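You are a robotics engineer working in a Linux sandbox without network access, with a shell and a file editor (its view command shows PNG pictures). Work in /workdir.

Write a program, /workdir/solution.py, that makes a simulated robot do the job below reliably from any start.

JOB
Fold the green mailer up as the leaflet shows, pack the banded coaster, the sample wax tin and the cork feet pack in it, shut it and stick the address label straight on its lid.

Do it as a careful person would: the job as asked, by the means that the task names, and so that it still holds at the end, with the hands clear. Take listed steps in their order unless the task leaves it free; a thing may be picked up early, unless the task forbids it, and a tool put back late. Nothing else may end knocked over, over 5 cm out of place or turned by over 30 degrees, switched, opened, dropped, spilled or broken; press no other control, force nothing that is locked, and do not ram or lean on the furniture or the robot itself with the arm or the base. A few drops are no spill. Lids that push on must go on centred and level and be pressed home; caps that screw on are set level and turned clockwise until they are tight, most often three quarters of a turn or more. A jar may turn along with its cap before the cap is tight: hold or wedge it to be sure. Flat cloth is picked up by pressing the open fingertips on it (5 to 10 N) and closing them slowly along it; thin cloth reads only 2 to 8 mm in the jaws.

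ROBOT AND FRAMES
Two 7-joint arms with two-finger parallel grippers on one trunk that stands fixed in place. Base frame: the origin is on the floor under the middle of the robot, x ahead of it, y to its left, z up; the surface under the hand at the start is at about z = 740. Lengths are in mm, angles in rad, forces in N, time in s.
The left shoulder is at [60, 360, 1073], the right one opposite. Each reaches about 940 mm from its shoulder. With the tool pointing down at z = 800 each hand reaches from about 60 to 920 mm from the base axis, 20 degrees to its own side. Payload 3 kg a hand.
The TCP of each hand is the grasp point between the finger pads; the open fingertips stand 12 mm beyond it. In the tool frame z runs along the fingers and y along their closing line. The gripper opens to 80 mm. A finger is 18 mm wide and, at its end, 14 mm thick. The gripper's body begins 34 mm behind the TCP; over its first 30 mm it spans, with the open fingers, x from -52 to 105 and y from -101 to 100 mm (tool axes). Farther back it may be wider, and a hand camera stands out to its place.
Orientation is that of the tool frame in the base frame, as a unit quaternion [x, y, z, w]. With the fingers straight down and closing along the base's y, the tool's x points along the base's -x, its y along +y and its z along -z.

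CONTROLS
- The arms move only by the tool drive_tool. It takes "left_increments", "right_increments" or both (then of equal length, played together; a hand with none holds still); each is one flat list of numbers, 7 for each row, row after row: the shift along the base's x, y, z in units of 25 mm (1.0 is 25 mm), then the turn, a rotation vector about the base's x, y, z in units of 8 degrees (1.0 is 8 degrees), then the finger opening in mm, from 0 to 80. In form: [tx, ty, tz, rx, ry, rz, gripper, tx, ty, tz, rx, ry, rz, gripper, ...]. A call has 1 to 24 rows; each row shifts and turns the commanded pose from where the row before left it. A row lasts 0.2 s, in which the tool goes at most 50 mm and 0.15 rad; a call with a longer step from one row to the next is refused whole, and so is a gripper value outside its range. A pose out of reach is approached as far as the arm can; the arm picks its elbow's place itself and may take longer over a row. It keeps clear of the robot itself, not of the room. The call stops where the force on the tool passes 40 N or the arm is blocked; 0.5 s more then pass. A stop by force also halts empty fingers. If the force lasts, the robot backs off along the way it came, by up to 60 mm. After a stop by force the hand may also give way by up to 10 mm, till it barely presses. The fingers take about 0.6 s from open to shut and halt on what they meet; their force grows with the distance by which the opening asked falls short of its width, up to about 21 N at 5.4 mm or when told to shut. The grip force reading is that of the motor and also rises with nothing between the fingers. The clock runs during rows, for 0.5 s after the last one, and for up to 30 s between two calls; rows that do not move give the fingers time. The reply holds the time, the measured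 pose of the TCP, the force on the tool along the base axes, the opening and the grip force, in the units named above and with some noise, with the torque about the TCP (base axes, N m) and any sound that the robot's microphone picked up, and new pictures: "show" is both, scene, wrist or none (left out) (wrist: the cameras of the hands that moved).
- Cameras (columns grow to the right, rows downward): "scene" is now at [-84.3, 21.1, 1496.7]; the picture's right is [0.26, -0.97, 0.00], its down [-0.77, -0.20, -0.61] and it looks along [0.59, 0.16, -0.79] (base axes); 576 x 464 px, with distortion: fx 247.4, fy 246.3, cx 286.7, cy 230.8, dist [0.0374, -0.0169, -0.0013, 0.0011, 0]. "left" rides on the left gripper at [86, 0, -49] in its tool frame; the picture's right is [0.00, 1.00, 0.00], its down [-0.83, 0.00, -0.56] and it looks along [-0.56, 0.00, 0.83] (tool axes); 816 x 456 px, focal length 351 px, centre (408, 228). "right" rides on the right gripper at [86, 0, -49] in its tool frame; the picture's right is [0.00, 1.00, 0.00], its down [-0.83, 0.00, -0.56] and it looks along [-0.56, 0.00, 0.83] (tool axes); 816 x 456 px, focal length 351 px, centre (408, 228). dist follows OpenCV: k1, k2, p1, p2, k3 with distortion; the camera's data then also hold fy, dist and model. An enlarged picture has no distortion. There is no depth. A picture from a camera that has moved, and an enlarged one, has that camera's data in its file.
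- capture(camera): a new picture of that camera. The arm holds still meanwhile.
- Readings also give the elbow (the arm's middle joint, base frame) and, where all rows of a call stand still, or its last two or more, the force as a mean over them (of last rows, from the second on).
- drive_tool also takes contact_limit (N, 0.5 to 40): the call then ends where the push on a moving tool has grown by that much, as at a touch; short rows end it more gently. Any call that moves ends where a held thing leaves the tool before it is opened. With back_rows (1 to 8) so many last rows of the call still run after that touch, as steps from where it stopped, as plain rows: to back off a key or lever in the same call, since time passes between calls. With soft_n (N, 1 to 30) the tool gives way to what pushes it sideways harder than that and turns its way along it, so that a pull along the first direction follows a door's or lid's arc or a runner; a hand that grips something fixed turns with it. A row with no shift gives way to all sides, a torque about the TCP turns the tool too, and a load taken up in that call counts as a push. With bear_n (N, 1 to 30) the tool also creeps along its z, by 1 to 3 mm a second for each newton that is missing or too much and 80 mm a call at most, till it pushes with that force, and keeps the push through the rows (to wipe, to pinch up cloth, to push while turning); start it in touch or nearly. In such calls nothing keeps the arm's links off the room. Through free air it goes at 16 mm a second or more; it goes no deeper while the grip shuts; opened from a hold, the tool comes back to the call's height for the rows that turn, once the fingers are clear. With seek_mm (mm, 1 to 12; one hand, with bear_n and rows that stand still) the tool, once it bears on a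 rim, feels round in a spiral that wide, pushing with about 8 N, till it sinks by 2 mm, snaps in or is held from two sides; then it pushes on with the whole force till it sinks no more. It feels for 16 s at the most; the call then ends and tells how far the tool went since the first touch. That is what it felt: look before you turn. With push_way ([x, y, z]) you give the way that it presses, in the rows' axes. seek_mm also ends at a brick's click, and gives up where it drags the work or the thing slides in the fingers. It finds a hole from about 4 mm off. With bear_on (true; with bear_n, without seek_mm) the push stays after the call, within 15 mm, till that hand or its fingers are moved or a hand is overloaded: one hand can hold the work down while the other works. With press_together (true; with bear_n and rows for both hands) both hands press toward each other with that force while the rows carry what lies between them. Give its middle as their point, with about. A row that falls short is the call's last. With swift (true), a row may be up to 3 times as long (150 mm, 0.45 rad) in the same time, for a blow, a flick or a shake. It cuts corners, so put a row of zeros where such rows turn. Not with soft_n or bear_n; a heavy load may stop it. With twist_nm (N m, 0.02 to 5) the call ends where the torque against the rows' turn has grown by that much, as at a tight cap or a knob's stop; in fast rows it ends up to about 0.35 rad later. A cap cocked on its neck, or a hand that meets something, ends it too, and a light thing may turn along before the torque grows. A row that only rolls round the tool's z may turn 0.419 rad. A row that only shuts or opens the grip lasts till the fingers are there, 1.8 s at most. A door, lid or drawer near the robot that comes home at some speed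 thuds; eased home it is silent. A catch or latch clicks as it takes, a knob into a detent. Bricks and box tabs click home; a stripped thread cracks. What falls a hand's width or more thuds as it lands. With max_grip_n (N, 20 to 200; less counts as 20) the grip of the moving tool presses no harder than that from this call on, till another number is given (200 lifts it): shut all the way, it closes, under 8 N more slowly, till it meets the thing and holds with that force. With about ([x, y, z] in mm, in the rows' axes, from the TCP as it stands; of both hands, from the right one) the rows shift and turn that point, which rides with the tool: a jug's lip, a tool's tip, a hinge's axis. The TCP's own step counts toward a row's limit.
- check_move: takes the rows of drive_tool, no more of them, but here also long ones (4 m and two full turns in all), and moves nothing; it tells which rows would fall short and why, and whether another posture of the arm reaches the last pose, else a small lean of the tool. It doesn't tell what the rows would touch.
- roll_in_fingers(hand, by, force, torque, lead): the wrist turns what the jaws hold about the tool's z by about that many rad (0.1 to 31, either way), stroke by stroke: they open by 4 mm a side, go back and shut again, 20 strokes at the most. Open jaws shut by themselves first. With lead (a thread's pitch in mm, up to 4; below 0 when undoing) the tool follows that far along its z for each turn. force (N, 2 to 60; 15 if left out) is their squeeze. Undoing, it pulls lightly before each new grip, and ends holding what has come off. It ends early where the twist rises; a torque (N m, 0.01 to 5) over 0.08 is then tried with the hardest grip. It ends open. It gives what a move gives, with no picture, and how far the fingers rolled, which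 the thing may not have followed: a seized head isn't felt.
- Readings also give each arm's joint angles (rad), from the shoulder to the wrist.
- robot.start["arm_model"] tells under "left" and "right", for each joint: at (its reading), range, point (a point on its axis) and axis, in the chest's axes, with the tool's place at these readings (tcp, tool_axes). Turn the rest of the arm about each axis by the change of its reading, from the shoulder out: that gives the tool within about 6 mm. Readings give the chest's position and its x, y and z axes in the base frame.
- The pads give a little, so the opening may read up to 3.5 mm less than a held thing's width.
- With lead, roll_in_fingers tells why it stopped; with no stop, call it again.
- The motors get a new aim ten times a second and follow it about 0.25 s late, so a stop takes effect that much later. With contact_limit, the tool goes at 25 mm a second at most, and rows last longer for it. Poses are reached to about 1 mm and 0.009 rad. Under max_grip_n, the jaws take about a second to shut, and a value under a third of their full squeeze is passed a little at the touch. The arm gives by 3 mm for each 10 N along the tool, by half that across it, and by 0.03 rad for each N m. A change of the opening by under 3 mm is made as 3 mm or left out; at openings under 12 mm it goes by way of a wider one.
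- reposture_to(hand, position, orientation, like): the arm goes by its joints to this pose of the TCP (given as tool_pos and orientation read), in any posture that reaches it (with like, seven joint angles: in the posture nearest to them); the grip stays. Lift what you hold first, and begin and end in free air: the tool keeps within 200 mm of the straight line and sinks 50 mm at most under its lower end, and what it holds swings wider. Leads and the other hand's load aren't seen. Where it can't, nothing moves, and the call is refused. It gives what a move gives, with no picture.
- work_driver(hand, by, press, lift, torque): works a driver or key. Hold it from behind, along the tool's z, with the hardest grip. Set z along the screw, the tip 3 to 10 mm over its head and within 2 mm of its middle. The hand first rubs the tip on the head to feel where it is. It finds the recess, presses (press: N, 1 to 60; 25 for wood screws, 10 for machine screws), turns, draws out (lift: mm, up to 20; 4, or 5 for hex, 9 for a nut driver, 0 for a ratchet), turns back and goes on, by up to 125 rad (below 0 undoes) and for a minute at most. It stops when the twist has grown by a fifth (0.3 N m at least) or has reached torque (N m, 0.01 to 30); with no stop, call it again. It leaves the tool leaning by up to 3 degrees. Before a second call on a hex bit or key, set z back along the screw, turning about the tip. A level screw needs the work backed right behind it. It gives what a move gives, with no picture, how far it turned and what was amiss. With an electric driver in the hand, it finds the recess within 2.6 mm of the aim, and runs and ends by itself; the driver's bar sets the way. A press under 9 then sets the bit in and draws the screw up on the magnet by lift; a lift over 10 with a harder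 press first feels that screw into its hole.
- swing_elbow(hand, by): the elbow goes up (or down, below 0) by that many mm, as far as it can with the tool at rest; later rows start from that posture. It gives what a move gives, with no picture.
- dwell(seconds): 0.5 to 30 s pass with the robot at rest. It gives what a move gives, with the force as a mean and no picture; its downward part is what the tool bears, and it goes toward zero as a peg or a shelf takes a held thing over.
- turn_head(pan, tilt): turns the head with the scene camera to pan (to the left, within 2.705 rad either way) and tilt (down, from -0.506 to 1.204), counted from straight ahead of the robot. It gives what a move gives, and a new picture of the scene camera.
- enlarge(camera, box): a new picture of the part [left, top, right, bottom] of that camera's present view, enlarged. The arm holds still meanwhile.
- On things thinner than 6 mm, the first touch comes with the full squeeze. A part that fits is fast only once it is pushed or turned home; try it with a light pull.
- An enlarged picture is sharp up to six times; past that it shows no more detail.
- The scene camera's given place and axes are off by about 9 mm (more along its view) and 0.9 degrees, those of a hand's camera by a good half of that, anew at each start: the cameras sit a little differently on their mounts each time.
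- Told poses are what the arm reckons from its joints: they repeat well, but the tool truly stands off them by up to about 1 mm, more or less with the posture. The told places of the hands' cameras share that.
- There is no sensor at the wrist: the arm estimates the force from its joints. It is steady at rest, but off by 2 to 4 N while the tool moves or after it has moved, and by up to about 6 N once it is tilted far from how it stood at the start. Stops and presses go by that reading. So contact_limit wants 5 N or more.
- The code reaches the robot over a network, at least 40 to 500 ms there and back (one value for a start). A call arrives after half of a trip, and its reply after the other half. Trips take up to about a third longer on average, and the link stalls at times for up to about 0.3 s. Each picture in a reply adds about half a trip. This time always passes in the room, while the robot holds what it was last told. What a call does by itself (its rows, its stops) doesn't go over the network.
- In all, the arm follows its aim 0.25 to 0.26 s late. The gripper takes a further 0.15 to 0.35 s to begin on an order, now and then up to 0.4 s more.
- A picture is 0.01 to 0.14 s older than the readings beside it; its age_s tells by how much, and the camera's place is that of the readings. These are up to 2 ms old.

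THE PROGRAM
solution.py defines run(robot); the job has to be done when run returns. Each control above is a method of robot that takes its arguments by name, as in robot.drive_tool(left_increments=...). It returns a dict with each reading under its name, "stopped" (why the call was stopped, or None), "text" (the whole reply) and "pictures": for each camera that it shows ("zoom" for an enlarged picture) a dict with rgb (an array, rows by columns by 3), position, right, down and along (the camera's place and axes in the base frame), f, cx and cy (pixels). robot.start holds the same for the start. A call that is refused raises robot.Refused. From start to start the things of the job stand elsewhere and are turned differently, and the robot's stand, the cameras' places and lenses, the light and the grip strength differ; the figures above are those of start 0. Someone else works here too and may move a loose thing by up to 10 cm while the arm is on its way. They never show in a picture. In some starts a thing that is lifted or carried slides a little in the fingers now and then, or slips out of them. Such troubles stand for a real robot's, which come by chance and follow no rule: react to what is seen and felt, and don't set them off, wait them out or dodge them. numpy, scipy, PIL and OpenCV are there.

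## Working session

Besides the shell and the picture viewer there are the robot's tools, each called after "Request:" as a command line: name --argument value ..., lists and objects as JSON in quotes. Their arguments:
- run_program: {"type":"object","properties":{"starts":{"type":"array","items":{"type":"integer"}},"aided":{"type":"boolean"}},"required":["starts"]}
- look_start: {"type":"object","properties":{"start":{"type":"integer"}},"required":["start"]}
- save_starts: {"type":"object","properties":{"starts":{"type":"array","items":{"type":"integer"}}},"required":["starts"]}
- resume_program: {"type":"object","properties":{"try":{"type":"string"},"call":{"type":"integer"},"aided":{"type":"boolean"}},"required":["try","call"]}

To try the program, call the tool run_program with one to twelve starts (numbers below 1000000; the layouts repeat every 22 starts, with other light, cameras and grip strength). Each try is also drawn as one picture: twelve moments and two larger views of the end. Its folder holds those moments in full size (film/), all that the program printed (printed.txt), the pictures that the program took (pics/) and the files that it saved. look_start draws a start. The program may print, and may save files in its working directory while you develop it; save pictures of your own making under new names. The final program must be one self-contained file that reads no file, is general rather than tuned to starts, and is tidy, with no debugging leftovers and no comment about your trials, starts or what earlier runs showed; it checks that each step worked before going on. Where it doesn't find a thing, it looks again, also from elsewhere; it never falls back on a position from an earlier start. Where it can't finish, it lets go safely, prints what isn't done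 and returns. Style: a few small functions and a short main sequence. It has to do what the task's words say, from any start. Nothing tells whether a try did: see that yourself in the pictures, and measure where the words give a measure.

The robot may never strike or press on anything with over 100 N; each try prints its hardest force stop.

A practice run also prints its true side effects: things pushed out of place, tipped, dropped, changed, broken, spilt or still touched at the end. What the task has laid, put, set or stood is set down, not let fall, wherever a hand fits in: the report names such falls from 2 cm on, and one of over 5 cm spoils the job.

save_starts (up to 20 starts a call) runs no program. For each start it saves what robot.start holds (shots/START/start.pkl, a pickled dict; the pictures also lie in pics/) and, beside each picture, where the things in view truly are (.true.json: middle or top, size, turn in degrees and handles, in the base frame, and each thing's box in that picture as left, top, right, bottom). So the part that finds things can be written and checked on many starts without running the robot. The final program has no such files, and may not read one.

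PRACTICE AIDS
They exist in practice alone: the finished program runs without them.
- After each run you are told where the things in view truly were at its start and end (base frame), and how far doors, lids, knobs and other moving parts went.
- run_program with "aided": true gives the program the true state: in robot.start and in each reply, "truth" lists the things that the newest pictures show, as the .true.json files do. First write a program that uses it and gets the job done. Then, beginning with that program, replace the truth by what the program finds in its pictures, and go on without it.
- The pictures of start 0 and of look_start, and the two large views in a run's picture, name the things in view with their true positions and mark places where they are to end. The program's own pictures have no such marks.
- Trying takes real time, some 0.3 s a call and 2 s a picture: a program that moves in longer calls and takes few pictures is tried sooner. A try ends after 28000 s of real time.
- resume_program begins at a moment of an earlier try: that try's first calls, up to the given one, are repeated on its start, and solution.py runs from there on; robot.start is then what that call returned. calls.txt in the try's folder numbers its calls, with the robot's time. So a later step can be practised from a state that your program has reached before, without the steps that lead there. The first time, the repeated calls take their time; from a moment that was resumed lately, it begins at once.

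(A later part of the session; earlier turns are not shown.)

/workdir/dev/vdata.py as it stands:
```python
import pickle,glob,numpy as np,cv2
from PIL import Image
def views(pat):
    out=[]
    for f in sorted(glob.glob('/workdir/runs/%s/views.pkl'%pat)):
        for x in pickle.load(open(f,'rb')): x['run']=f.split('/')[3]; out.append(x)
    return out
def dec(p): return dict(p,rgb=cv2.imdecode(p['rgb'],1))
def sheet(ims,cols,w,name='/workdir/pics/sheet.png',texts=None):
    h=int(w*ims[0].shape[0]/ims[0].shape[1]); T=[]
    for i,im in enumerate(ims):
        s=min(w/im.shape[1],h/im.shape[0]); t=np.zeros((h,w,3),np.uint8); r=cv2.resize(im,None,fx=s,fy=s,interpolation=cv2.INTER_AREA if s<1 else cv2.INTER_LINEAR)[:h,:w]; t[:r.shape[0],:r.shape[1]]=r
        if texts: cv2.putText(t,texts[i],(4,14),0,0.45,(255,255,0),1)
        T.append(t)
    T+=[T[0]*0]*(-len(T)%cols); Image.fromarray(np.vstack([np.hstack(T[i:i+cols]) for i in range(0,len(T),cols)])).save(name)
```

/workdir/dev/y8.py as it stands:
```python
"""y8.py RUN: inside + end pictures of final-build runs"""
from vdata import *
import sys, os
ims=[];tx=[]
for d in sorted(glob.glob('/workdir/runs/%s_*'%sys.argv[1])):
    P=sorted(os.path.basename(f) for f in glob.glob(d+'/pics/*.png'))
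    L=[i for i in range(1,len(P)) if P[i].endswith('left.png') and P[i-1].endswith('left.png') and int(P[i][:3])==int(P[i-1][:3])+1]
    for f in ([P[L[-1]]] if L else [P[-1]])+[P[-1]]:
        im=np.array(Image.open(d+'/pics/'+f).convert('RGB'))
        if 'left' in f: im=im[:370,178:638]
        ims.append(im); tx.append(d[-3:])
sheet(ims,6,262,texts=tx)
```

View /workdir/pics/sheet.png

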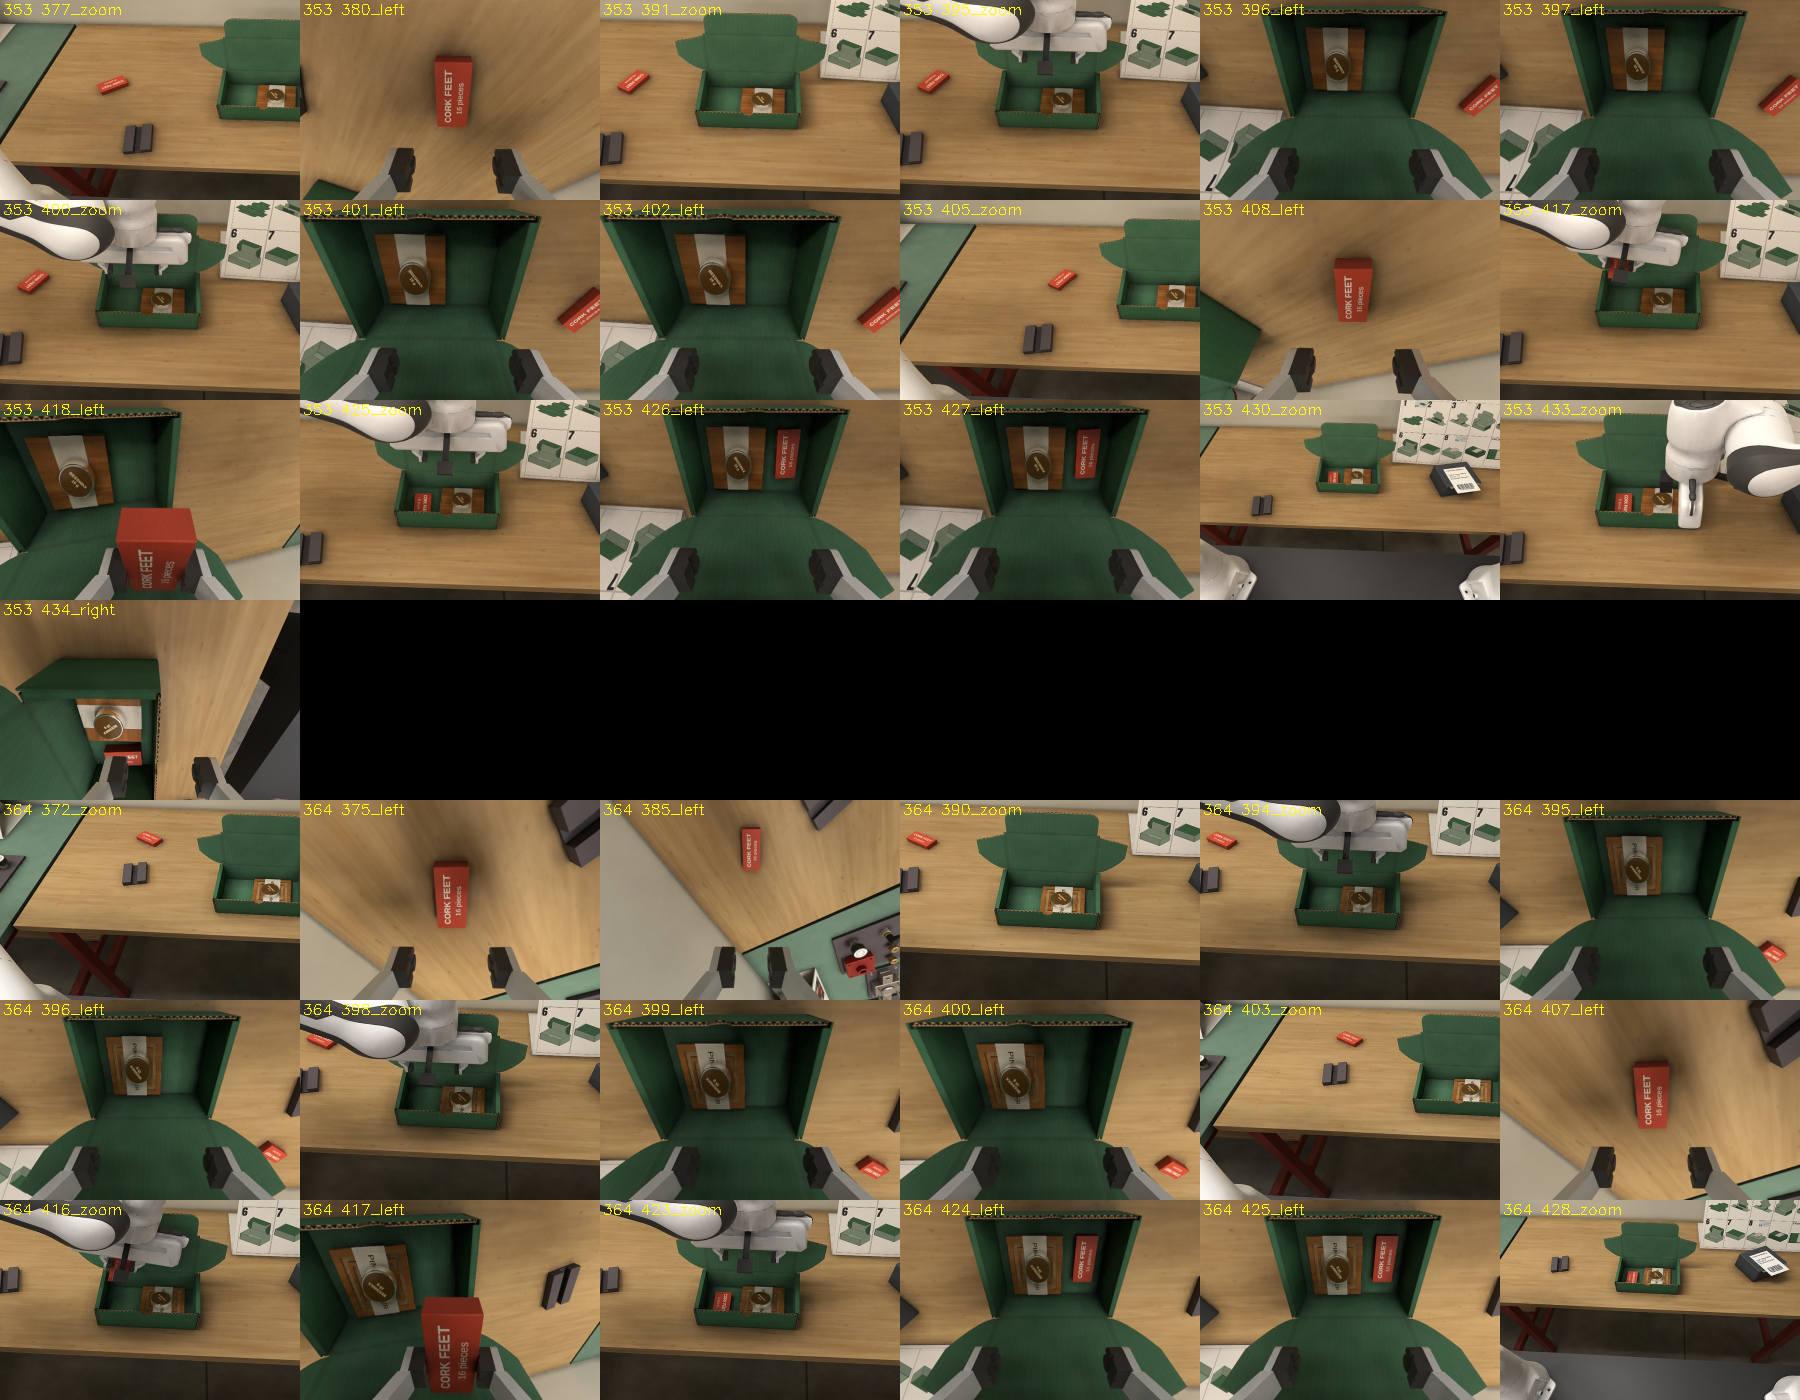

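Request:
run_program --starts '[365,366,367,368,369,370,371,372,373,374,380,385]'

```text
start 365: the program ran to its end; ended at 974 s after 486 calls; force stops 0; side effects: none; picture: runs/169_start365/film.png
truly, at the start (base frame, mm): green mailer middle [472.0, 161.0, 741.0], turned -78.0 degrees; banded coaster middle [383.0, 439.0, 791.0], turned -90.0 degrees; green mailer inside top [476.0, 162.0, 743.0], turned -78.0 degrees; sample wax tin middle [758.0, 398.0, 748.0], turned 2.0 degrees; cork feet pack middle [570.0, 418.0, 748.0], turned -51.0 degrees; address label middle [464.0, -275.0, 815.0], turned -66.0 degrees; green mailer left inner wall middle [429.0, 367.0, 741.0], turned to 0.0 degrees (shut 90.0, open 0.0); coaster stand middle [383.0, 439.0, 748.0], turned -75.0 degrees; green mailer left wall top middle [437.0, 331.0, 741.0], turned to 0.0 degrees (shut 90.0, open 0.0); green mailer left outer wall middle [444.0, 295.0, 741.0], turned to 0.0 degrees (shut 90.0, open 0.0); green mailer right wall top middle [507.0, -9.0, 741.0], turned to 0.0 degrees (shut 90.0, open 0.0); green mailer right outer wall middle [500.0, 27.0, 741.0], turned to 0.0 degrees (shut 90.0, open 0.0); green mailer right inner wall middle [514.0, -45.0, 741.0], turned to 0.0 degrees (shut 90.0, open 0.0); green mailer left front ear middle [352.0, 268.0, 741.0], turned to -0.0 degrees (shut 90.0, open 0.0); green mailer right back ear middle [592.0, 54.0, 741.0], turned to 0.0 degrees (shut 90.0, open 0.0); green mailer left back ear middle [540.0, 306.0, 741.0], turned to 0.0 degrees (shut 90.0, open 0.0)
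truly, at the end (base frame, mm): green mailer middle [468.0, -18.0, 741.0], turned -90.0 degrees; address label middle [468.0, -17.0, 808.0], turned -89.0 degrees; coaster stand middle [383.0, 439.0, 748.0], turned -75.0 degrees
truly, parts that move: green mailer left inner wall turns from 90 (shut) to 0 (open) degrees: 0 at the start, 0 to 108.5 on the way, 89.5 at the end; green mailer left wall top turns from 90 (shut) to 0 (open) degrees: 0 at the start, 0 to 98.4 on the way, 89.9 at the end; green mailer left outer wall turns from 90 (shut) to 0 (open) degrees: 0 at the start, -0.8 to 90.3 on the way, 89.6 at the end; green mailer right wall top turns from 90 (shut) to 0 (open) degrees: 0 at the start, 0 to 97 on the way, 89.4 at the end; green mailer right outer wall turns from 90 (shut) to 0 (open) degrees: 0 at the start, -2.1 to 90.4 on the way, 89.6 at the end; green mailer right inner wall turns from 90 (shut) to 0 (open) degrees: 0 at the start, 0 to 110.2 on the way, 90 at the end; green mailer left front ear turns from 90 (shut) to 0 (open) degrees: -0 at the start, -0 to 149.7 on the way, 89.6 at the end; green mailer right back ear turns from 90 (shut) to 0 (open) degrees: 0 at the start, 0 to 155 on the way, 89.6 at the end

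start 366: the program ran to its end; ended at 880 s after 487 calls; force stops 0; side effects: none; picture: runs/169_start366/film.png
truly, at the start (base frame, mm): green mailer middle [518.0, -19.0, 741.0], turned -67.0 degrees; banded coaster middle [526.0, 302.0, 791.0], turned -90.0 degrees; green mailer inside top [522.0, -17.0, 743.0], turned -67.0 degrees; sample wax tin middle [790.0, 237.0, 748.0], turned 50.0 degrees; cork feet pack middle [654.0, 314.0, 748.0], turned -114.0 degrees; address label middle [608.0, -381.0, 815.0], turned -75.0 degrees; coaster stand middle [526.0, 302.0, 748.0], turned -109.0 degrees; green mailer left inner wall middle [438.0, 175.0, 741.0], turned to 0.0 degrees (shut 90.0, open 0.0); green mailer left wall top middle [451.0, 142.0, 741.0], turned to 0.0 degrees (shut 90.0, open 0.0); green mailer left back ear middle [558.0, 137.0, 741.0], turned to 0.0 degrees (shut 90.0, open 0.0); green mailer left outer wall middle [466.0, 108.0, 741.0], turned to 0.0 degrees (shut 90.0, open 0.0); green mailer left lid wing middle [653.0, 164.0, 741.0], turned to 0.0 degrees (shut 90.0, open 0.0); green mailer left front ear middle [380.0, 63.0, 741.0], turned to -0.0 degrees (shut 90.0, open 0.0); green mailer right inner wall middle [599.0, -213.0, 741.0], turned to 0.0 degrees (shut 90.0, open 0.0); green mailer right wall top middle [585.0, -179.0, 741.0], turned to 0.0 degrees (shut 90.0, open 0.0); green mailer right outer wall middle [571.0, -145.0, 741.0], turned to 0.0 degrees (shut 90.0, open 0.0)
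truly, at the end (base frame, mm): green mailer middle [528.0, -16.0, 741.0], turned -89.0 degrees; address label middle [524.0, -16.0, 808.0], turned -88.0 degrees; rod pad middle [447.0, 700.0, 759.0], turned -90.0 degrees
truly, parts that move: green mailer left inner wall turns from 90 (shut) to 0 (open) degrees: 0 at the start, 0 to 107.6 on the way, 90.3 at the end; green mailer left wall top turns from 90 (shut) to 0 (open) degrees: 0 at the start, 0 to 98.4 on the way, 89.1 at the end; green mailer left back ear turns from 90 (shut) to 0 (open) degrees: 0 at the start, 0 to 154.2 on the way, 89.6 at the end; green mailer left outer wall turns from 90 (shut) to 0 (open) degrees: 0 at the start, -0.8 to 90.4 on the way, 89.6 at the end; green mailer left lid wing turns from 90 (shut) to 0 (open) degrees: 0 at the start, -1.4 to 150.2 on the way, 89.1 at the end; green mailer left front ear turns from 90 (shut) to 0 (open) degrees: -0 at the start, -0 to 149.8 on the way, 89.6 at the end; green mailer right inner wall turns from 90 (shut) to 0 (open) degrees: 0 at the start, 0 to 129.7 on the way, 90.7 at the end; green mailer right wall top turns from 90 (shut) to 0 (open) degrees: 0 at the start, 0 to 92.1 on the way, 88.6 at the end

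start 367: the program ran to its end; ended at 869 s after 505 calls; force stops 0; side effects: none; picture: runs/169_start367/film.png
truly, at the start (base frame, mm): green mailer middle [453.0, 106.0, 741.0], turned -80.0 degrees; banded coaster middle [520.0, 409.0, 791.0], turned -90.0 degrees; green mailer inside top [457.0, 107.0, 743.0], turned -80.0 degrees; sample wax tin middle [432.0, 490.0, 748.0], turned 0.0 degrees; cork feet pack middle [615.0, 517.0, 748.0], turned -43.0 degrees; address label middle [544.0, -291.0, 815.0], turned -96.0 degrees; green mailer right back ear middle [570.0, -4.0, 741.0], turned to 0.0 degrees (shut 90.0, open 0.0); green mailer right wall top middle [483.0, -65.0, 741.0], turned to 0.0 degrees (shut 90.0, open 0.0); green mailer right outer wall middle [477.0, -29.0, 741.0], turned to 0.0 degrees (shut 90.0, open 0.0); green mailer right inner wall middle [490.0, -101.0, 741.0], turned to 0.0 degrees (shut 90.0, open 0.0); green mailer right lid wing middle [665.0, 24.0, 741.0], turned to 0.0 degrees (shut 90.0, open 0.0); green mailer back wall middle [549.0, 123.0, 741.0], turned to -0.0 degrees (shut 90.0, open 0.0); green mailer lid middle [644.0, 140.0, 741.0], turned to -0.0 degrees (shut 90.0, open 0.0); green mailer right front ear middle [381.0, -37.0, 741.0], turned to -0.0 degrees (shut 90.0, open 0.0); green mailer left inner wall middle [417.0, 313.0, 741.0], turned to 0.0 degrees (shut 90.0, open 0.0); coaster stand middle [520.0, 409.0, 748.0], turned -120.0 degrees
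truly, at the end (base frame, mm): green mailer middle [523.0, 46.0, 741.0], turned -90.0 degrees; address label middle [525.0, 46.0, 808.0], turned -89.0 degrees; rod pad middle [397.0, 800.0, 759.0], turned -90.0 degrees; coaster stand middle [520.0, 409.0, 748.0], turned -120.0 degrees
truly, parts that move: green mailer right back ear turns from 90 (shut) to 0 (open) degrees: 0 at the start, 0 to 154 on the way, 89.6 at the end; green mailer right wall top turns from 90 (shut) to 0 (open) degrees: 0 at the start, 0 to 94 on the way, 90.7 at the end; green mailer right outer wall turns from 90 (shut) to 0 (open) degrees: 0 at the start, -2.8 to 90.4 on the way, 89.6 at the end; green mailer right inner wall turns from 90 (shut) to 0 (open) degrees: 0 at the start, 0 to 128.7 on the way, 88.7 at the end; green mailer right lid wing turns from 90 (shut) to 0 (open) degrees: 0 at the start, -1.4 to 148.9 on the way, 89.1 at the end; green mailer back wall turns from 90 (shut) to 0 (open) degrees: -0 at the start, -0 to 137.8 on the way, 90.6 at the end; green mailer lid turns from 90 (shut) to 0 (open) degrees: -0 at the start, -10.4 to 91.5 on the way, 91.5 at the end; green mailer right front ear turns from 90 (shut) to 0 (open) degrees: -0 at the start, -0 to 150.5 on the way, 89.6 at the end

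start 368: the program ran to its end; ended at 1005 s after 481 calls; force stops 0; side effects: none; picture: runs/169_start368/film.png
truly, at the start (base frame, mm): green mailer middle [417.0, -18.0, 741.0], turned -68.0 degrees; banded coaster middle [380.0, 313.0, 791.0], turned 0.0 degrees; green mailer inside top [420.0, -16.0, 743.0], turned -68.0 degrees; sample wax tin middle [555.0, 348.0, 748.0], turned 22.0 degrees; cork feet pack middle [561.0, 254.0, 748.0], turned -22.0 degrees; address label middle [425.0, -403.0, 815.0], turned -76.0 degrees; coaster stand middle [380.0, 313.0, 748.0], turned -115.0 degrees; green mailer right inner wall middle [496.0, -212.0, 741.0], turned to 0.0 degrees (shut 90.0, open 0.0); green mailer right wall top middle [482.0, -179.0, 741.0], turned to 0.0 degrees (shut 90.0, open 0.0); green mailer right back ear middle [554.0, -101.0, 741.0], turned to 0.0 degrees (shut 90.0, open 0.0); green mailer right outer wall middle [468.0, -145.0, 741.0], turned to 0.0 degrees (shut 90.0, open 0.0); green mailer left back ear middle [457.0, 138.0, 741.0], turned to 0.0 degrees (shut 90.0, open 0.0); green mailer left inner wall middle [338.0, 177.0, 741.0], turned to 0.0 degrees (shut 90.0, open 0.0); green mailer left lid wing middle [553.0, 164.0, 741.0], turned to 0.0 degrees (shut 90.0, open 0.0); mailer leaflet middle [732.0, -398.0, 873.0], turned -90.0 degrees; green mailer left wall top middle [351.0, 143.0, 741.0], turned to 0.0 degrees (shut 90.0, open 0.0)
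truly, at the end (base frame, mm): green mailer middle [464.0, -20.0, 741.0], turned -89.0 degrees; address label middle [460.0, -21.0, 808.0], turned -89.0 degrees; rod pad middle [347.0, 700.0, 759.0], turned -90.0 degrees; label feeder middle [451.0, -396.0, 777.0], turned -76.0 degrees; small gauge middle [507.0, 698.0, 768.0], turned -90.0 degrees; nut board middle [437.0, 758.0, 750.0], turned -90.0 degrees; coaster stand middle [380.0, 313.0, 748.0], turned -115.0 degrees
truly, parts that move: green mailer right inner wall turns from 90 (shut) to 0 (open) degrees: 0 at the start, 0 to 110.2 on the way, 90.5 at the end; green mailer right wall top turns from 90 (shut) to 0 (open) degrees: 0 at the start, 0 to 97.2 on the way, 88.9 at the end; green mailer right back ear turns from 90 (shut) to 0 (open) degrees: 0 at the start, 0 to 155.1 on the way, 89.6 at the end; green mailer right outer wall turns from 90 (shut) to 0 (open) degrees: 0 at the start, -2.1 to 90.4 on the way, 89.6 at the end; green mailer left back ear turns from 90 (shut) to 0 (open) degrees: 0 at the start, 0 to 155.1 on the way, 89.6 at the end; green mailer left inner wall turns from 90 (shut) to 0 (open) degrees: 0 at the start, -0.1 to 102.8 on the way, 89.4 at the end; green mailer left lid wing turns from 90 (shut) to 0 (open) degrees: 0 at the start, -1.6 to 149.2 on the way, 89.1 at the end; green mailer left wall top turns from 90 (shut) to 0 (open) degrees: 0 at the start, -0.2 to 98.7 on the way, 89.9 at the end

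start 369: the program ran to its end; ended at 877 s after 509 calls; force stops 0; side effects: none; picture: runs/169_start369/film.png
truly, at the start (base frame, mm): green mailer middle [462.0, 85.0, 741.0], turned -79.0 degrees; banded coaster middle [580.0, 379.0, 791.0], turned -90.0 degrees; green mailer inside top [466.0, 86.0, 743.0], turned -79.0 degrees; sample wax tin middle [648.0, 496.0, 748.0], turned -39.0 degrees; cork feet pack middle [694.0, 353.0, 748.0], turned 112.0 degrees; address label middle [489.0, -304.0, 815.0], turned -71.0 degrees; coaster stand middle [580.0, 379.0, 748.0], turned -128.0 degrees; green mailer left inner wall middle [422.0, 291.0, 741.0], turned to 0.0 degrees (shut 90.0, open 0.0); green mailer left wall top middle [429.0, 255.0, 741.0], turned to 0.0 degrees (shut 90.0, open 0.0); green mailer left back ear middle [532.0, 230.0, 741.0], turned to 0.0 degrees (shut 90.0, open 0.0); green mailer left outer wall middle [436.0, 219.0, 741.0], turned to 0.0 degrees (shut 90.0, open 0.0); mailer leaflet middle [758.0, -302.0, 873.0], turned -91.0 degrees; green mailer left lid wing middle [630.0, 237.0, 741.0], turned to 0.0 degrees (shut 90.0, open 0.0); green mailer right inner wall middle [502.0, -121.0, 741.0], turned to 0.0 degrees (shut 90.0, open 0.0); green mailer right back ear middle [581.0, -23.0, 741.0], turned to 0.0 degrees (shut 90.0, open 0.0); label feeder middle [513.0, -295.0, 777.0], turned -71.0 degrees
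truly, at the end (base frame, mm): green mailer middle [527.0, 47.0, 741.0], turned -90.0 degrees; address label middle [525.0, 47.0, 808.0], turned -89.0 degrees; rod pad middle [397.0, 800.0, 759.0], turned -90.0 degrees
truly, parts that move: green mailer left inner wall turns from 90 (shut) to 0 (open) degrees: 0 at the start, 0 to 108.4 on the way, 90.2 at the end; green mailer left wall top turns from 90 (shut) to 0 (open) degrees: 0 at the start, 0 to 98.3 on the way, 89.1 at the end; green mailer left back ear turns from 90 (shut) to 0 (open) degrees: 0 at the start, 0 to 154.3 on the way, 89.6 at the end; green mailer left outer wall turns from 90 (shut) to 0 (open) degrees: 0 at the start, 0 to 90.4 on the way, 89.6 at the end; green mailer left lid wing turns from 90 (shut) to 0 (open) degrees: 0 at the start, -1.6 to 154.5 on the way, 90 at the end; green mailer right inner wall turns from 90 (shut) to 0 (open) degrees: 0 at the start, 0 to 109.4 on the way, 91 at the end; green mailer right back ear turns from 90 (shut) to 0 (open) degrees: 0 at the start, 0 to 154.8 on the way, 89.6 at the end; green mailer right wall top turns from 90 (shut) to 0 (open) degrees: 0 at the start, 0 to 95.3 on the way, 88.4 at the end
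Trouble: the tin is not in the fingers

start 370: the program ran to its end; ended at 1063 s after 534 calls; force stops 0; side effects: none; picture: runs/169_start370/film.png
truly, at the start (base frame, mm): green mailer middle [550.0, 120.0, 741.0], turned -106.0 degrees; banded coaster middle [476.0, 417.0, 791.0], turned 0.0 degrees; green mailer inside top [554.0, 119.0, 743.0], turned -106.0 degrees; sample wax tin middle [652.0, 509.0, 748.0], turned -14.0 degrees; cork feet pack middle [753.0, 317.0, 748.0], turned 21.0 degrees; address label middle [422.0, -256.0, 815.0], turned -113.0 degrees; green mailer right lid wing middle [706.0, -45.0, 741.0], turned to 0.0 degrees (shut 90.0, open 0.0); green mailer right back ear middle [608.0, -30.0, 741.0], turned to 0.0 degrees (shut 90.0, open 0.0); mailer leaflet middle [765.0, -306.0, 873.0], turned -90.0 degrees; coaster stand middle [476.0, 417.0, 748.0], turned -53.0 degrees; green mailer left front ear middle [492.0, 270.0, 741.0], turned to -0.0 degrees (shut 90.0, open 0.0); green mailer right wall top middle [504.0, -47.0, 741.0], turned to 0.0 degrees (shut 90.0, open 0.0); green mailer right inner wall middle [494.0, -82.0, 741.0], turned to 0.0 degrees (shut 90.0, open 0.0); green mailer left inner wall middle [607.0, 323.0, 741.0], turned to 0.0 degrees (shut 90.0, open 0.0); green mailer right outer wall middle [513.0, -12.0, 741.0], turned to 0.0 degrees (shut 90.0, open 0.0); green mailer left wall top middle [597.0, 288.0, 741.0], turned to 0.0 degrees (shut 90.0, open 0.0)
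truly, at the end (base frame, mm): green mailer middle [528.0, 56.0, 741.0], turned -89.0 degrees; address label middle [527.0, 57.0, 808.0], turned -89.0 degrees; coaster stand middle [476.0, 417.0, 748.0], turned -53.0 degrees; rod pad middle [397.0, 800.0, 759.0], turned -90.0 degrees
truly, parts that move: green mailer right lid wing turns from 90 (shut) to 0 (open) degrees: 0 at the start, -1.4 to 146.3 on the way, 89.1 at the end; green mailer right back ear turns from 90 (shut) to 0 (open) degrees: 0 at the start, 0 to 154.5 on the way, 89.6 at the end; green mailer left front ear turns from 90 (shut) to 0 (open) degrees: -0 at the start, -0 to 149.1 on the way, 89.6 at the end; green mailer right wall top turns from 90 (shut) to 0 (open) degrees: 0 at the start, -0.9 to 97.6 on the way, 89.8 at the end; green mailer right inner wall turns from 90 (shut) to 0 (open) degrees: 0 at the start, -0.5 to 108.2 on the way, 89.6 at the end; green mailer left inner wall turns from 90 (shut) to 0 (open) degrees: 0 at the start, 0 to 110 on the way, 87.5 at the end; green mailer right outer wall turns from 90 (shut) to 0 (open) degrees: 0 at the start, -2.5 to 90.4 on the way, 89.6 at the end; green mailer left wall top turns from 90 (shut) to 0 (open) degrees: 0 at the start, 0 to 98.8 on the way, 91.9 at the end
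Trouble: the outer is not folded far enough

start 371: the program ran to its end; ended at 888 s after 511 calls; force stops 0; side effects: none; picture: runs/169_start371/film.png
truly, at the start (base frame, mm): green mailer middle [448.0, -34.0, 741.0], turned -96.0 degrees; banded coaster middle [451.0, 292.0, 791.0], turned 0.0 degrees; green mailer inside top [452.0, -34.0, 743.0], turned -96.0 degrees; sample wax tin middle [772.0, 320.0, 748.0], turned -174.0 degrees; cork feet pack middle [693.0, 400.0, 748.0], turned 179.0 degrees; address label middle [542.0, -414.0, 815.0], turned -73.0 degrees; green mailer right lid wing middle [629.0, -171.0, 741.0], turned to 0.0 degrees (shut 90.0, open 0.0); green mailer lid middle [640.0, -54.0, 741.0], turned to -0.0 degrees (shut 90.0, open 0.0); green mailer right back ear middle [530.0, -172.0, 741.0], turned to 0.0 degrees (shut 90.0, open 0.0); green mailer back wall middle [545.0, -44.0, 741.0], turned to -0.0 degrees (shut 90.0, open 0.0); green mailer tuck flap middle [732.0, -64.0, 741.0], turned to -0.0 degrees (shut 90.0, open 0.0); green mailer right outer wall middle [433.0, -170.0, 741.0], turned to 0.0 degrees (shut 90.0, open 0.0); green mailer left lid wing middle [654.0, 62.0, 741.0], turned to 0.0 degrees (shut 90.0, open 0.0); green mailer right wall top middle [430.0, -207.0, 741.0], turned to 0.0 degrees (shut 90.0, open 0.0); green mailer right inner wall middle [426.0, -243.0, 741.0], turned to 0.0 degrees (shut 90.0, open 0.0); green mailer left back ear middle [557.0, 84.0, 741.0], turned to 0.0 degrees (shut 90.0, open 0.0)
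truly, at the end (base frame, mm): green mailer middle [503.0, -21.0, 741.0], turned -89.0 degrees; banded coaster middle [508.0, -53.0, 749.0], turned -89.0 degrees; green mailer inside top [507.0, -21.0, 743.0], turned -89.0 degrees; sample wax tin middle [513.0, -48.0, 763.0], turned -82.0 degrees; cork feet pack middle [500.0, 38.0, 751.0], turned -180.0 degrees; address label middle [503.0, -21.0, 808.0], turned -89.0 degrees; rod pad middle [397.0, 700.0, 759.0], turned -90.0 degrees; small gauge middle [557.0, 698.0, 768.0], turned -90.0 degrees; label feeder middle [568.0, -406.0, 777.0], turned -73.0 degrees
truly, parts that move: green mailer right lid wing turns from 90 (shut) to 0 (open) degrees: 0 at the start, -1.4 to 153.3 on the way, 89.9 at the end; green mailer lid turns from 90 (shut) to 0 (open) degrees: -0 at the start, -9.3 to 91.5 on the way, 91.5 at the end; green mailer right back ear turns from 90 (shut) to 0 (open) degrees: 0 at the start, 0 to 155.3 on the way, 89.6 at the end; green mailer back wall turns from 90 (shut) to 0 (open) degrees: -0 at the start, -0 to 136.5 on the way, 90.6 at the end; green mailer tuck flap turns from 90 (shut) to 0 (open) degrees: -0 at the start, -0 to 117.4 on the way, 88.1 at the end; green mailer right outer wall turns from 90 (shut) to 0 (open) degrees: 0 at the start, -2 to 90.4 on the way, 89.6 at the end; green mailer left lid wing turns from 90 (shut) to 0 (open) degrees: 0 at the start, -1.1 to 153 on the way, 89.2 at the end; green mailer right wall top turns from 90 (shut) to 0 (open) degrees: 0 at the start, 0 to 96.6 on the way, 88.9 at the end
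Trouble: the tin is not in the fingers

start 372: the program ran to its end; ended at 875 s after 488 calls; force stops 0; side effects: none; picture: runs/169_start372/film.png
truly, at the start (base frame, mm): green mailer middle [537.0, 107.0, 741.0], turned -89.0 degrees; banded coaster middle [514.0, 467.0, 791.0], turned -90.0 degrees; green mailer inside top [541.0, 107.0, 743.0], turned -89.0 degrees; sample wax tin middle [715.0, 393.0, 748.0], turned -175.0 degrees; cork feet pack middle [633.0, 437.0, 748.0], turned -119.0 degrees; address label middle [542.0, -256.0, 815.0], turned -79.0 degrees; green mailer right outer wall middle [540.0, -30.0, 741.0], turned to 0.0 degrees (shut 90.0, open 0.0); green mailer right wall top middle [540.0, -67.0, 741.0], turned to 0.0 degrees (shut 90.0, open 0.0); green mailer right inner wall middle [541.0, -103.0, 741.0], turned to 0.0 degrees (shut 90.0, open 0.0); green mailer right back ear middle [636.0, -20.0, 741.0], turned to 0.0 degrees (shut 90.0, open 0.0); green mailer right front ear middle [443.0, -23.0, 741.0], turned to -0.0 degrees (shut 90.0, open 0.0); green mailer left front ear middle [439.0, 234.0, 741.0], turned to -0.0 degrees (shut 90.0, open 0.0); label feeder middle [567.0, -251.0, 777.0], turned -79.0 degrees; green mailer back wall middle [635.0, 108.0, 741.0], turned to -0.0 degrees (shut 90.0, open 0.0); green mailer left inner wall middle [534.0, 317.0, 741.0], turned to 0.0 degrees (shut 90.0, open 0.0); green mailer front wall middle [440.0, 105.0, 741.0], turned to 0.0 degrees (shut 90.0, open 0.0)
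truly, at the end (base frame, mm): green mailer middle [524.0, 56.0, 741.0], turned -89.0 degrees; address label middle [528.0, 56.0, 808.0], turned -89.0 degrees; coaster stand middle [514.0, 466.0, 748.0], turned -74.0 degrees; rod pad middle [397.0, 800.0, 759.0], turned -90.0 degrees
truly, parts that move: green mailer right outer wall turns from 90 (shut) to 0 (open) degrees: 0 at the start, -0.2 to 90.4 on the way, 89.6 at the end; green mailer right wall top turns from 90 (shut) to 0 (open) degrees: 0 at the start, 0 to 93.7 on the way, 87.6 at the end; green mailer right inner wall turns from 90 (shut) to 0 (open) degrees: 0 at the start, 0 to 109.1 on the way, 91.7 at the end; green mailer right back ear turns from 90 (shut) to 0 (open) degrees: 0 at the start, 0 to 152 on the way, 89.6 at the end; green mailer right front ear turns from 90 (shut) to 0 (open) degrees: -0 at the start, -0 to 149.4 on the way, 89.6 at the end; green mailer left front ear turns from 90 (shut) to 0 (open) degrees: -0 at the start, -0 to 151.4 on the way, 89.6 at the end; green mailer back wall turns from 90 (shut) to 0 (open) degrees: -0 at the start, -0 to 128.7 on the way, 90.6 at the end; green mailer left inner wall turns from 90 (shut) to 0 (open) degrees: 0 at the start, 0 to 102.4 on the way, 89.1 at the end

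start 373: the program ran to its end; ended at 955 s after 484 calls; force stops 0; side effects: none; picture: runs/169_start373/film.png
truly, at the start (base frame, mm): green mailer middle [444.0, -21.0, 741.0], turned -79.0 degrees; banded coaster middle [414.0, 353.0, 791.0], turned -90.0 degrees; green mailer inside top [448.0, -20.0, 743.0], turned -79.0 degrees; sample wax tin middle [574.0, 345.0, 748.0], turned 170.0 degrees; cork feet pack middle [681.0, 352.0, 748.0], turned -23.0 degrees; address label middle [485.0, -379.0, 815.0], turned -106.0 degrees; green mailer right back ear middle [562.0, -129.0, 741.0], turned to 0.0 degrees (shut 90.0, open 0.0); green mailer right lid wing middle [657.0, -99.0, 741.0], turned to 0.0 degrees (shut 90.0, open 0.0); coaster stand middle [414.0, 353.0, 748.0], turned -104.0 degrees; green mailer back wall middle [540.0, -2.0, 741.0], turned to -0.0 degrees (shut 90.0, open 0.0); green mailer right outer wall middle [469.0, -155.0, 741.0], turned to 0.0 degrees (shut 90.0, open 0.0); green mailer lid middle [634.0, 15.0, 741.0], turned to -0.0 degrees (shut 90.0, open 0.0); green mailer right wall top middle [476.0, -192.0, 741.0], turned to 0.0 degrees (shut 90.0, open 0.0); green mailer right inner wall middle [483.0, -227.0, 741.0], turned to 0.0 degrees (shut 90.0, open 0.0); green mailer tuck flap middle [724.0, 33.0, 741.0], turned to -0.0 degrees (shut 90.0, open 0.0); green mailer left inner wall middle [404.0, 186.0, 741.0], turned to 0.0 degrees (shut 90.0, open 0.0)
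truly, at the end (base frame, mm): green mailer middle [485.0, -3.0, 741.0], turned -89.0 degrees; address label middle [483.0, -4.0, 808.0], turned -88.0 degrees; rod pad middle [347.0, 700.0, 759.0], turned -90.0 degrees; small gauge middle [507.0, 698.0, 768.0], turned -90.0 degrees; label feeder middle [510.0, -386.0, 777.0], turned -106.0 degrees; coaster stand middle [414.0, 353.0, 748.0], turned -104.0 degrees; nut board middle [437.0, 758.0, 750.0], turned -90.0 degrees
truly, parts that move: green mailer right back ear turns from 90 (shut) to 0 (open) degrees: 0 at the start, -0.1 to 153.9 on the way, 89.6 at the end; green mailer right lid wing turns from 90 (shut) to 0 (open) degrees: 0 at the start, -1.4 to 151.4 on the way, 89.1 at the end; green mailer back wall turns from 90 (shut) to 0 (open) degrees: -0 at the start, -0 to 137.6 on the way, 90.6 at the end; green mailer right outer wall turns from 90 (shut) to 0 (open) degrees: 0 at the start, -2.3 to 90.4 on the way, 89.6 at the end; green mailer lid turns from 90 (shut) to 0 (open) degrees: -0 at the start, -10.5 to 91.5 on the way, 91.5 at the end; green mailer right wall top turns from 90 (shut) to 0 (open) degrees: 0 at the start, 0 to 97.4 on the way, 88.9 at the end; green mailer right inner wall turns from 90 (shut) to 0 (open) degrees: 0 at the start, 0 to 110.9 on the way, 90.5 at the end; green mailer tuck flap turns from 90 (shut) to 0 (open) degrees: -0 at the start, -0.3 to 119.7 on the way, 88.1 at the end

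start 374: the program ran to its end; ended at 989 s after 489 calls; force stops 0; side effects: none; picture: runs/169_start374/film.png
truly, at the start (base frame, mm): green mailer middle [469.0, 180.0, 741.0], turned -64.0 degrees; banded coaster middle [320.0, 432.0, 791.0], turned -90.0 degrees; green mailer inside top [472.0, 182.0, 743.0], turned -64.0 degrees; sample wax tin middle [639.0, 539.0, 748.0], turned -21.0 degrees; cork feet pack middle [426.0, 490.0, 748.0], turned -139.0 degrees; address label middle [408.0, -210.0, 815.0], turned -100.0 degrees; coaster stand middle [320.0, 432.0, 748.0], turned -54.0 degrees; green mailer left inner wall middle [376.0, 368.0, 741.0], turned to 0.0 degrees (shut 90.0, open 0.0); green mailer right front ear middle [440.0, 22.0, 741.0], turned to -0.0 degrees (shut 90.0, open 0.0); green mailer right outer wall middle [530.0, 57.0, 741.0], turned to 0.0 degrees (shut 90.0, open 0.0); green mailer right wall top middle [546.0, 24.0, 741.0], turned to 0.0 degrees (shut 90.0, open 0.0); green mailer right inner wall middle [562.0, -8.0, 741.0], turned to 0.0 degrees (shut 90.0, open 0.0); green mailer left wall top middle [392.0, 336.0, 741.0], turned to 0.0 degrees (shut 90.0, open 0.0); green mailer left outer wall middle [408.0, 303.0, 741.0], turned to 0.0 degrees (shut 90.0, open 0.0); green mailer front wall middle [382.0, 137.0, 741.0], turned to 0.0 degrees (shut 90.0, open 0.0); green mailer right back ear middle [612.0, 107.0, 741.0], turned to 0.0 degrees (shut 90.0, open 0.0)
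truly, at the end (base frame, mm): green mailer middle [486.0, 94.0, 741.0], turned -95.0 degrees; address label middle [483.0, 93.0, 808.0], turned -94.0 degrees; coaster stand middle [320.0, 432.0, 748.0], turned -54.0 degrees
truly, parts that move: green mailer left inner wall turns from 90 (shut) to 0 (open) degrees: 0 at the start, 0 to 108.9 on the way, 90 at the end; green mailer right front ear turns from 90 (shut) to 0 (open) degrees: -0 at the start, -0.1 to 148.6 on the way, 89.6 at the end; green mailer right outer wall turns from 90 (shut) to 0 (open) degrees: 0 at the start, -0.3 to 90.4 on the way, 89.6 at the end; green mailer right wall top turns from 90 (shut) to 0 (open) degrees: 0 at the start, 0 to 94.8 on the way, 90.8 at the end; green mailer right inner wall turns from 90 (shut) to 0 (open) degrees: 0 at the start, 0 to 129.9 on the way, 88.6 at the end; green mailer left wall top turns from 90 (shut) to 0 (open) degrees: 0 at the start, 0 to 98.3 on the way, 89.3 at the end; green mailer left outer wall turns from 90 (shut) to 0 (open) degrees: 0 at the start, 0 to 90.1 on the way, 89.6 at the end; green mailer front wall turns from 90 (shut) to 0 (open) degrees: 0 at the start, -23.9 to 119.5 on the way, 89.4 at the end

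start 380: the program ran to its end; ended at 1075 s after 498 calls; force stops 1, the hardest at 40 N; side effects: none; picture: runs/169_start380/film.png
truly, at the start (base frame, mm): green mailer middle [411.0, 77.0, 741.0], turned -110.0 degrees; banded coaster middle [441.0, 392.0, 791.0], turned 0.0 degrees; green mailer inside top [414.0, 76.0, 743.0], turned -110.0 degrees; sample wax tin middle [311.0, 281.0, 748.0], turned 62.0 degrees; cork feet pack middle [730.0, 258.0, 748.0], turned -16.0 degrees; address label middle [445.0, -346.0, 815.0], turned -95.0 degrees; mailer leaflet middle [665.0, -353.0, 873.0], turned -87.0 degrees; coaster stand middle [441.0, 392.0, 748.0], turned -77.0 degrees; green mailer tuck flap middle [679.0, -21.0, 741.0], turned to -0.0 degrees (shut 90.0, open 0.0); green mailer right lid wing middle [553.0, -100.0, 741.0], turned to 0.0 degrees (shut 90.0, open 0.0); green mailer left inner wall middle [483.0, 275.0, 741.0], turned to 0.0 degrees (shut 90.0, open 0.0); green mailer lid middle [592.0, 11.0, 741.0], turned to -0.0 degrees (shut 90.0, open 0.0); green mailer left wall top middle [470.0, 240.0, 741.0], turned to 0.0 degrees (shut 90.0, open 0.0); green mailer left outer wall middle [458.0, 206.0, 741.0], turned to 0.0 degrees (shut 90.0, open 0.0); green mailer right back ear middle [457.0, -77.0, 741.0], turned to 0.0 degrees (shut 90.0, open 0.0); green mailer left front ear middle [364.0, 231.0, 741.0], turned to -0.0 degrees (shut 90.0, open 0.0)
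truly, at the end (base frame, mm): green mailer middle [522.0, 48.0, 741.0], turned -89.0 degrees; address label middle [524.0, 48.0, 808.0], turned -89.0 degrees; small gauge middle [457.0, 748.0, 768.0], turned -90.0 degrees; coaster stand middle [441.0, 392.0, 748.0], turned -77.0 degrees; label feeder middle [471.0, -348.0, 777.0], turned -95.0 degrees
truly, parts that move: green mailer tuck flap turns from 90 (shut) to 0 (open) degrees: -0 at the start, -0 to 113.4 on the way, 88.1 at the end; green mailer right lid wing turns from 90 (shut) to 0 (open) degrees: 0 at the start, -1.5 to 149.5 on the way, 89.1 at the end; green mailer left inner wall turns from 90 (shut) to 0 (open) degrees: 0 at the start, 0 to 108.4 on the way, 90.1 at the end; green mailer lid turns from 90 (shut) to 0 (open) degrees: -0 at the start, -8.5 to 91.5 on the way, 91.5 at the end; green mailer left wall top turns from 90 (shut) to 0 (open) degrees: 0 at the start, 0 to 98.4 on the way, 89.2 at the end; green mailer left outer wall turns from 90 (shut) to 0 (open) degrees: 0 at the start, -0.5 to 90.4 on the way, 89.6 at the end; green mailer right back ear turns from 90 (shut) to 0 (open) degrees: 0 at the start, 0 to 154.9 on the way, 89.6 at the end; green mailer left front ear turns from 90 (shut) to 0 (open) degrees: -0 at the start, -0.1 to 150.4 on the way, 89.6 at the end

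start 385: the program ran to its end; ended at 1061 s after 632 calls; force stops 0; side effects: none; picture: runs/169_start385/film.png
truly, at the start (base frame, mm): green mailer middle [512.0, -66.0, 741.0], turned -75.0 degrees; banded coaster middle [560.0, 291.0, 791.0], turned -90.0 degrees; green mailer inside top [516.0, -65.0, 743.0], turned -75.0 degrees; sample wax tin middle [700.0, 230.0, 748.0], turned 117.0 degrees; cork feet pack middle [837.0, 168.0, 748.0], turned -4.0 degrees; address label middle [531.0, -405.0, 815.0], turned -114.0 degrees; green mailer right outer wall middle [548.0, -199.0, 741.0], turned to 0.0 degrees (shut 90.0, open 0.0); green mailer right wall top middle [557.0, -234.0, 741.0], turned to 0.0 degrees (shut 90.0, open 0.0); green mailer right front ear middle [453.0, -216.0, 741.0], turned to -0.0 degrees (shut 90.0, open 0.0); green mailer right back ear middle [638.0, -166.0, 741.0], turned to 0.0 degrees (shut 90.0, open 0.0); green mailer right inner wall middle [567.0, -269.0, 741.0], turned to 0.0 degrees (shut 90.0, open 0.0); green mailer front wall middle [418.0, -92.0, 741.0], turned to 0.0 degrees (shut 90.0, open 0.0); green mailer back wall middle [606.0, -41.0, 741.0], turned to -0.0 degrees (shut 90.0, open 0.0); green mailer right lid wing middle [730.0, -129.0, 741.0], turned to 0.0 degrees (shut 90.0, open 0.0); label feeder middle [555.0, -415.0, 777.0], turned -114.0 degrees; green mailer lid middle [699.0, -16.0, 741.0], turned to -0.0 degrees (shut 90.0, open 0.0)
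truly, at the end (base frame, mm): green mailer middle [518.0, -27.0, 741.0], turned -89.0 degrees; address label middle [514.0, -26.0, 808.0], turned -89.0 degrees; rod pad middle [447.0, 650.0, 759.0], turned -90.0 degrees; label feeder middle [555.0, -416.0, 777.0], turned -114.0 degrees
truly, parts that move: green mailer right outer wall turns from 90 (shut) to 0 (open) degrees: 0 at the start, -1.9 to 90.4 on the way, 89.6 at the end; green mailer right wall top turns from 90 (shut) to 0 (open) degrees: 0 at the start, 0 to 95.2 on the way, 89.2 at the end; green mailer right front ear turns from 90 (shut) to 0 (open) degrees: -0 at the start, -0.1 to 149.8 on the way, 89.6 at the end; green mailer right back ear turns from 90 (shut) to 0 (open) degrees: 0 at the start, 0 to 157.1 on the way, 89.6 at the end; green mailer right inner wall turns from 90 (shut) to 0 (open) degrees: 0 at the start, 0 to 105.2 on the way, 90.2 at the end; green mailer front wall turns from 90 (shut) to 0 (open) degrees: 0 at the start, -25 to 121.1 on the way, 89.4 at the end; green mailer back wall turns from 90 (shut) to 0 (open) degrees: -0 at the start, -0 to 137 on the way, 90.6 at the end; green mailer right lid wing turns from 90 (shut) to 0 (open) degrees: 0 at the start, -1.4 to 152.1 on the way, 89.1 at the end
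Trouble: the front edge would not lift
```

```bash
cd /workdir; cmp solution.py runs/169_start365/solution.py && cmp solution.py runs/168_start353/solution.py && echo same; for d in runs/169_*; do echo "== $d: $(cat $d/printed.txt)"; done; cd dev; python3 y8.py 169
```

```text
same
== runs/169_start365: 
== runs/169_start366: 
== runs/169_start367: 
== runs/169_start368: 
== runs/169_start369: Trouble: the tin is not in the fingers
== runs/169_start370: Trouble: the outer is not folded far enough
== runs/169_start371: Trouble: the tin is not in the fingers
== runs/169_start372: 
== runs/169_start373: 
== runs/169_start374: 
== runs/169_start380: 
== runs/169_start385: Trouble: the front edge would not lift
```

View /workdir/pics/sheet.png

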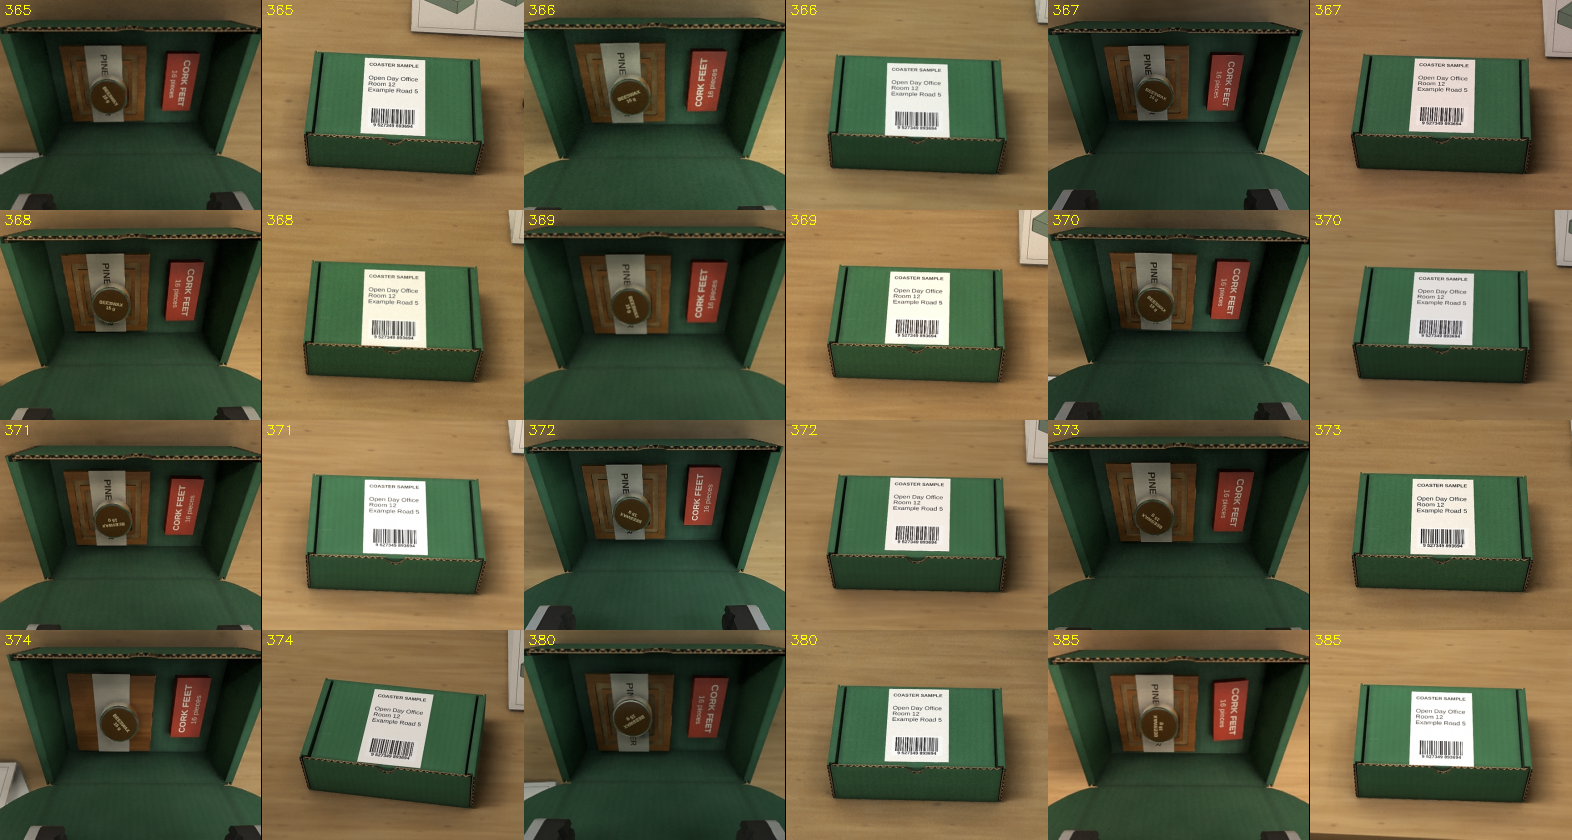

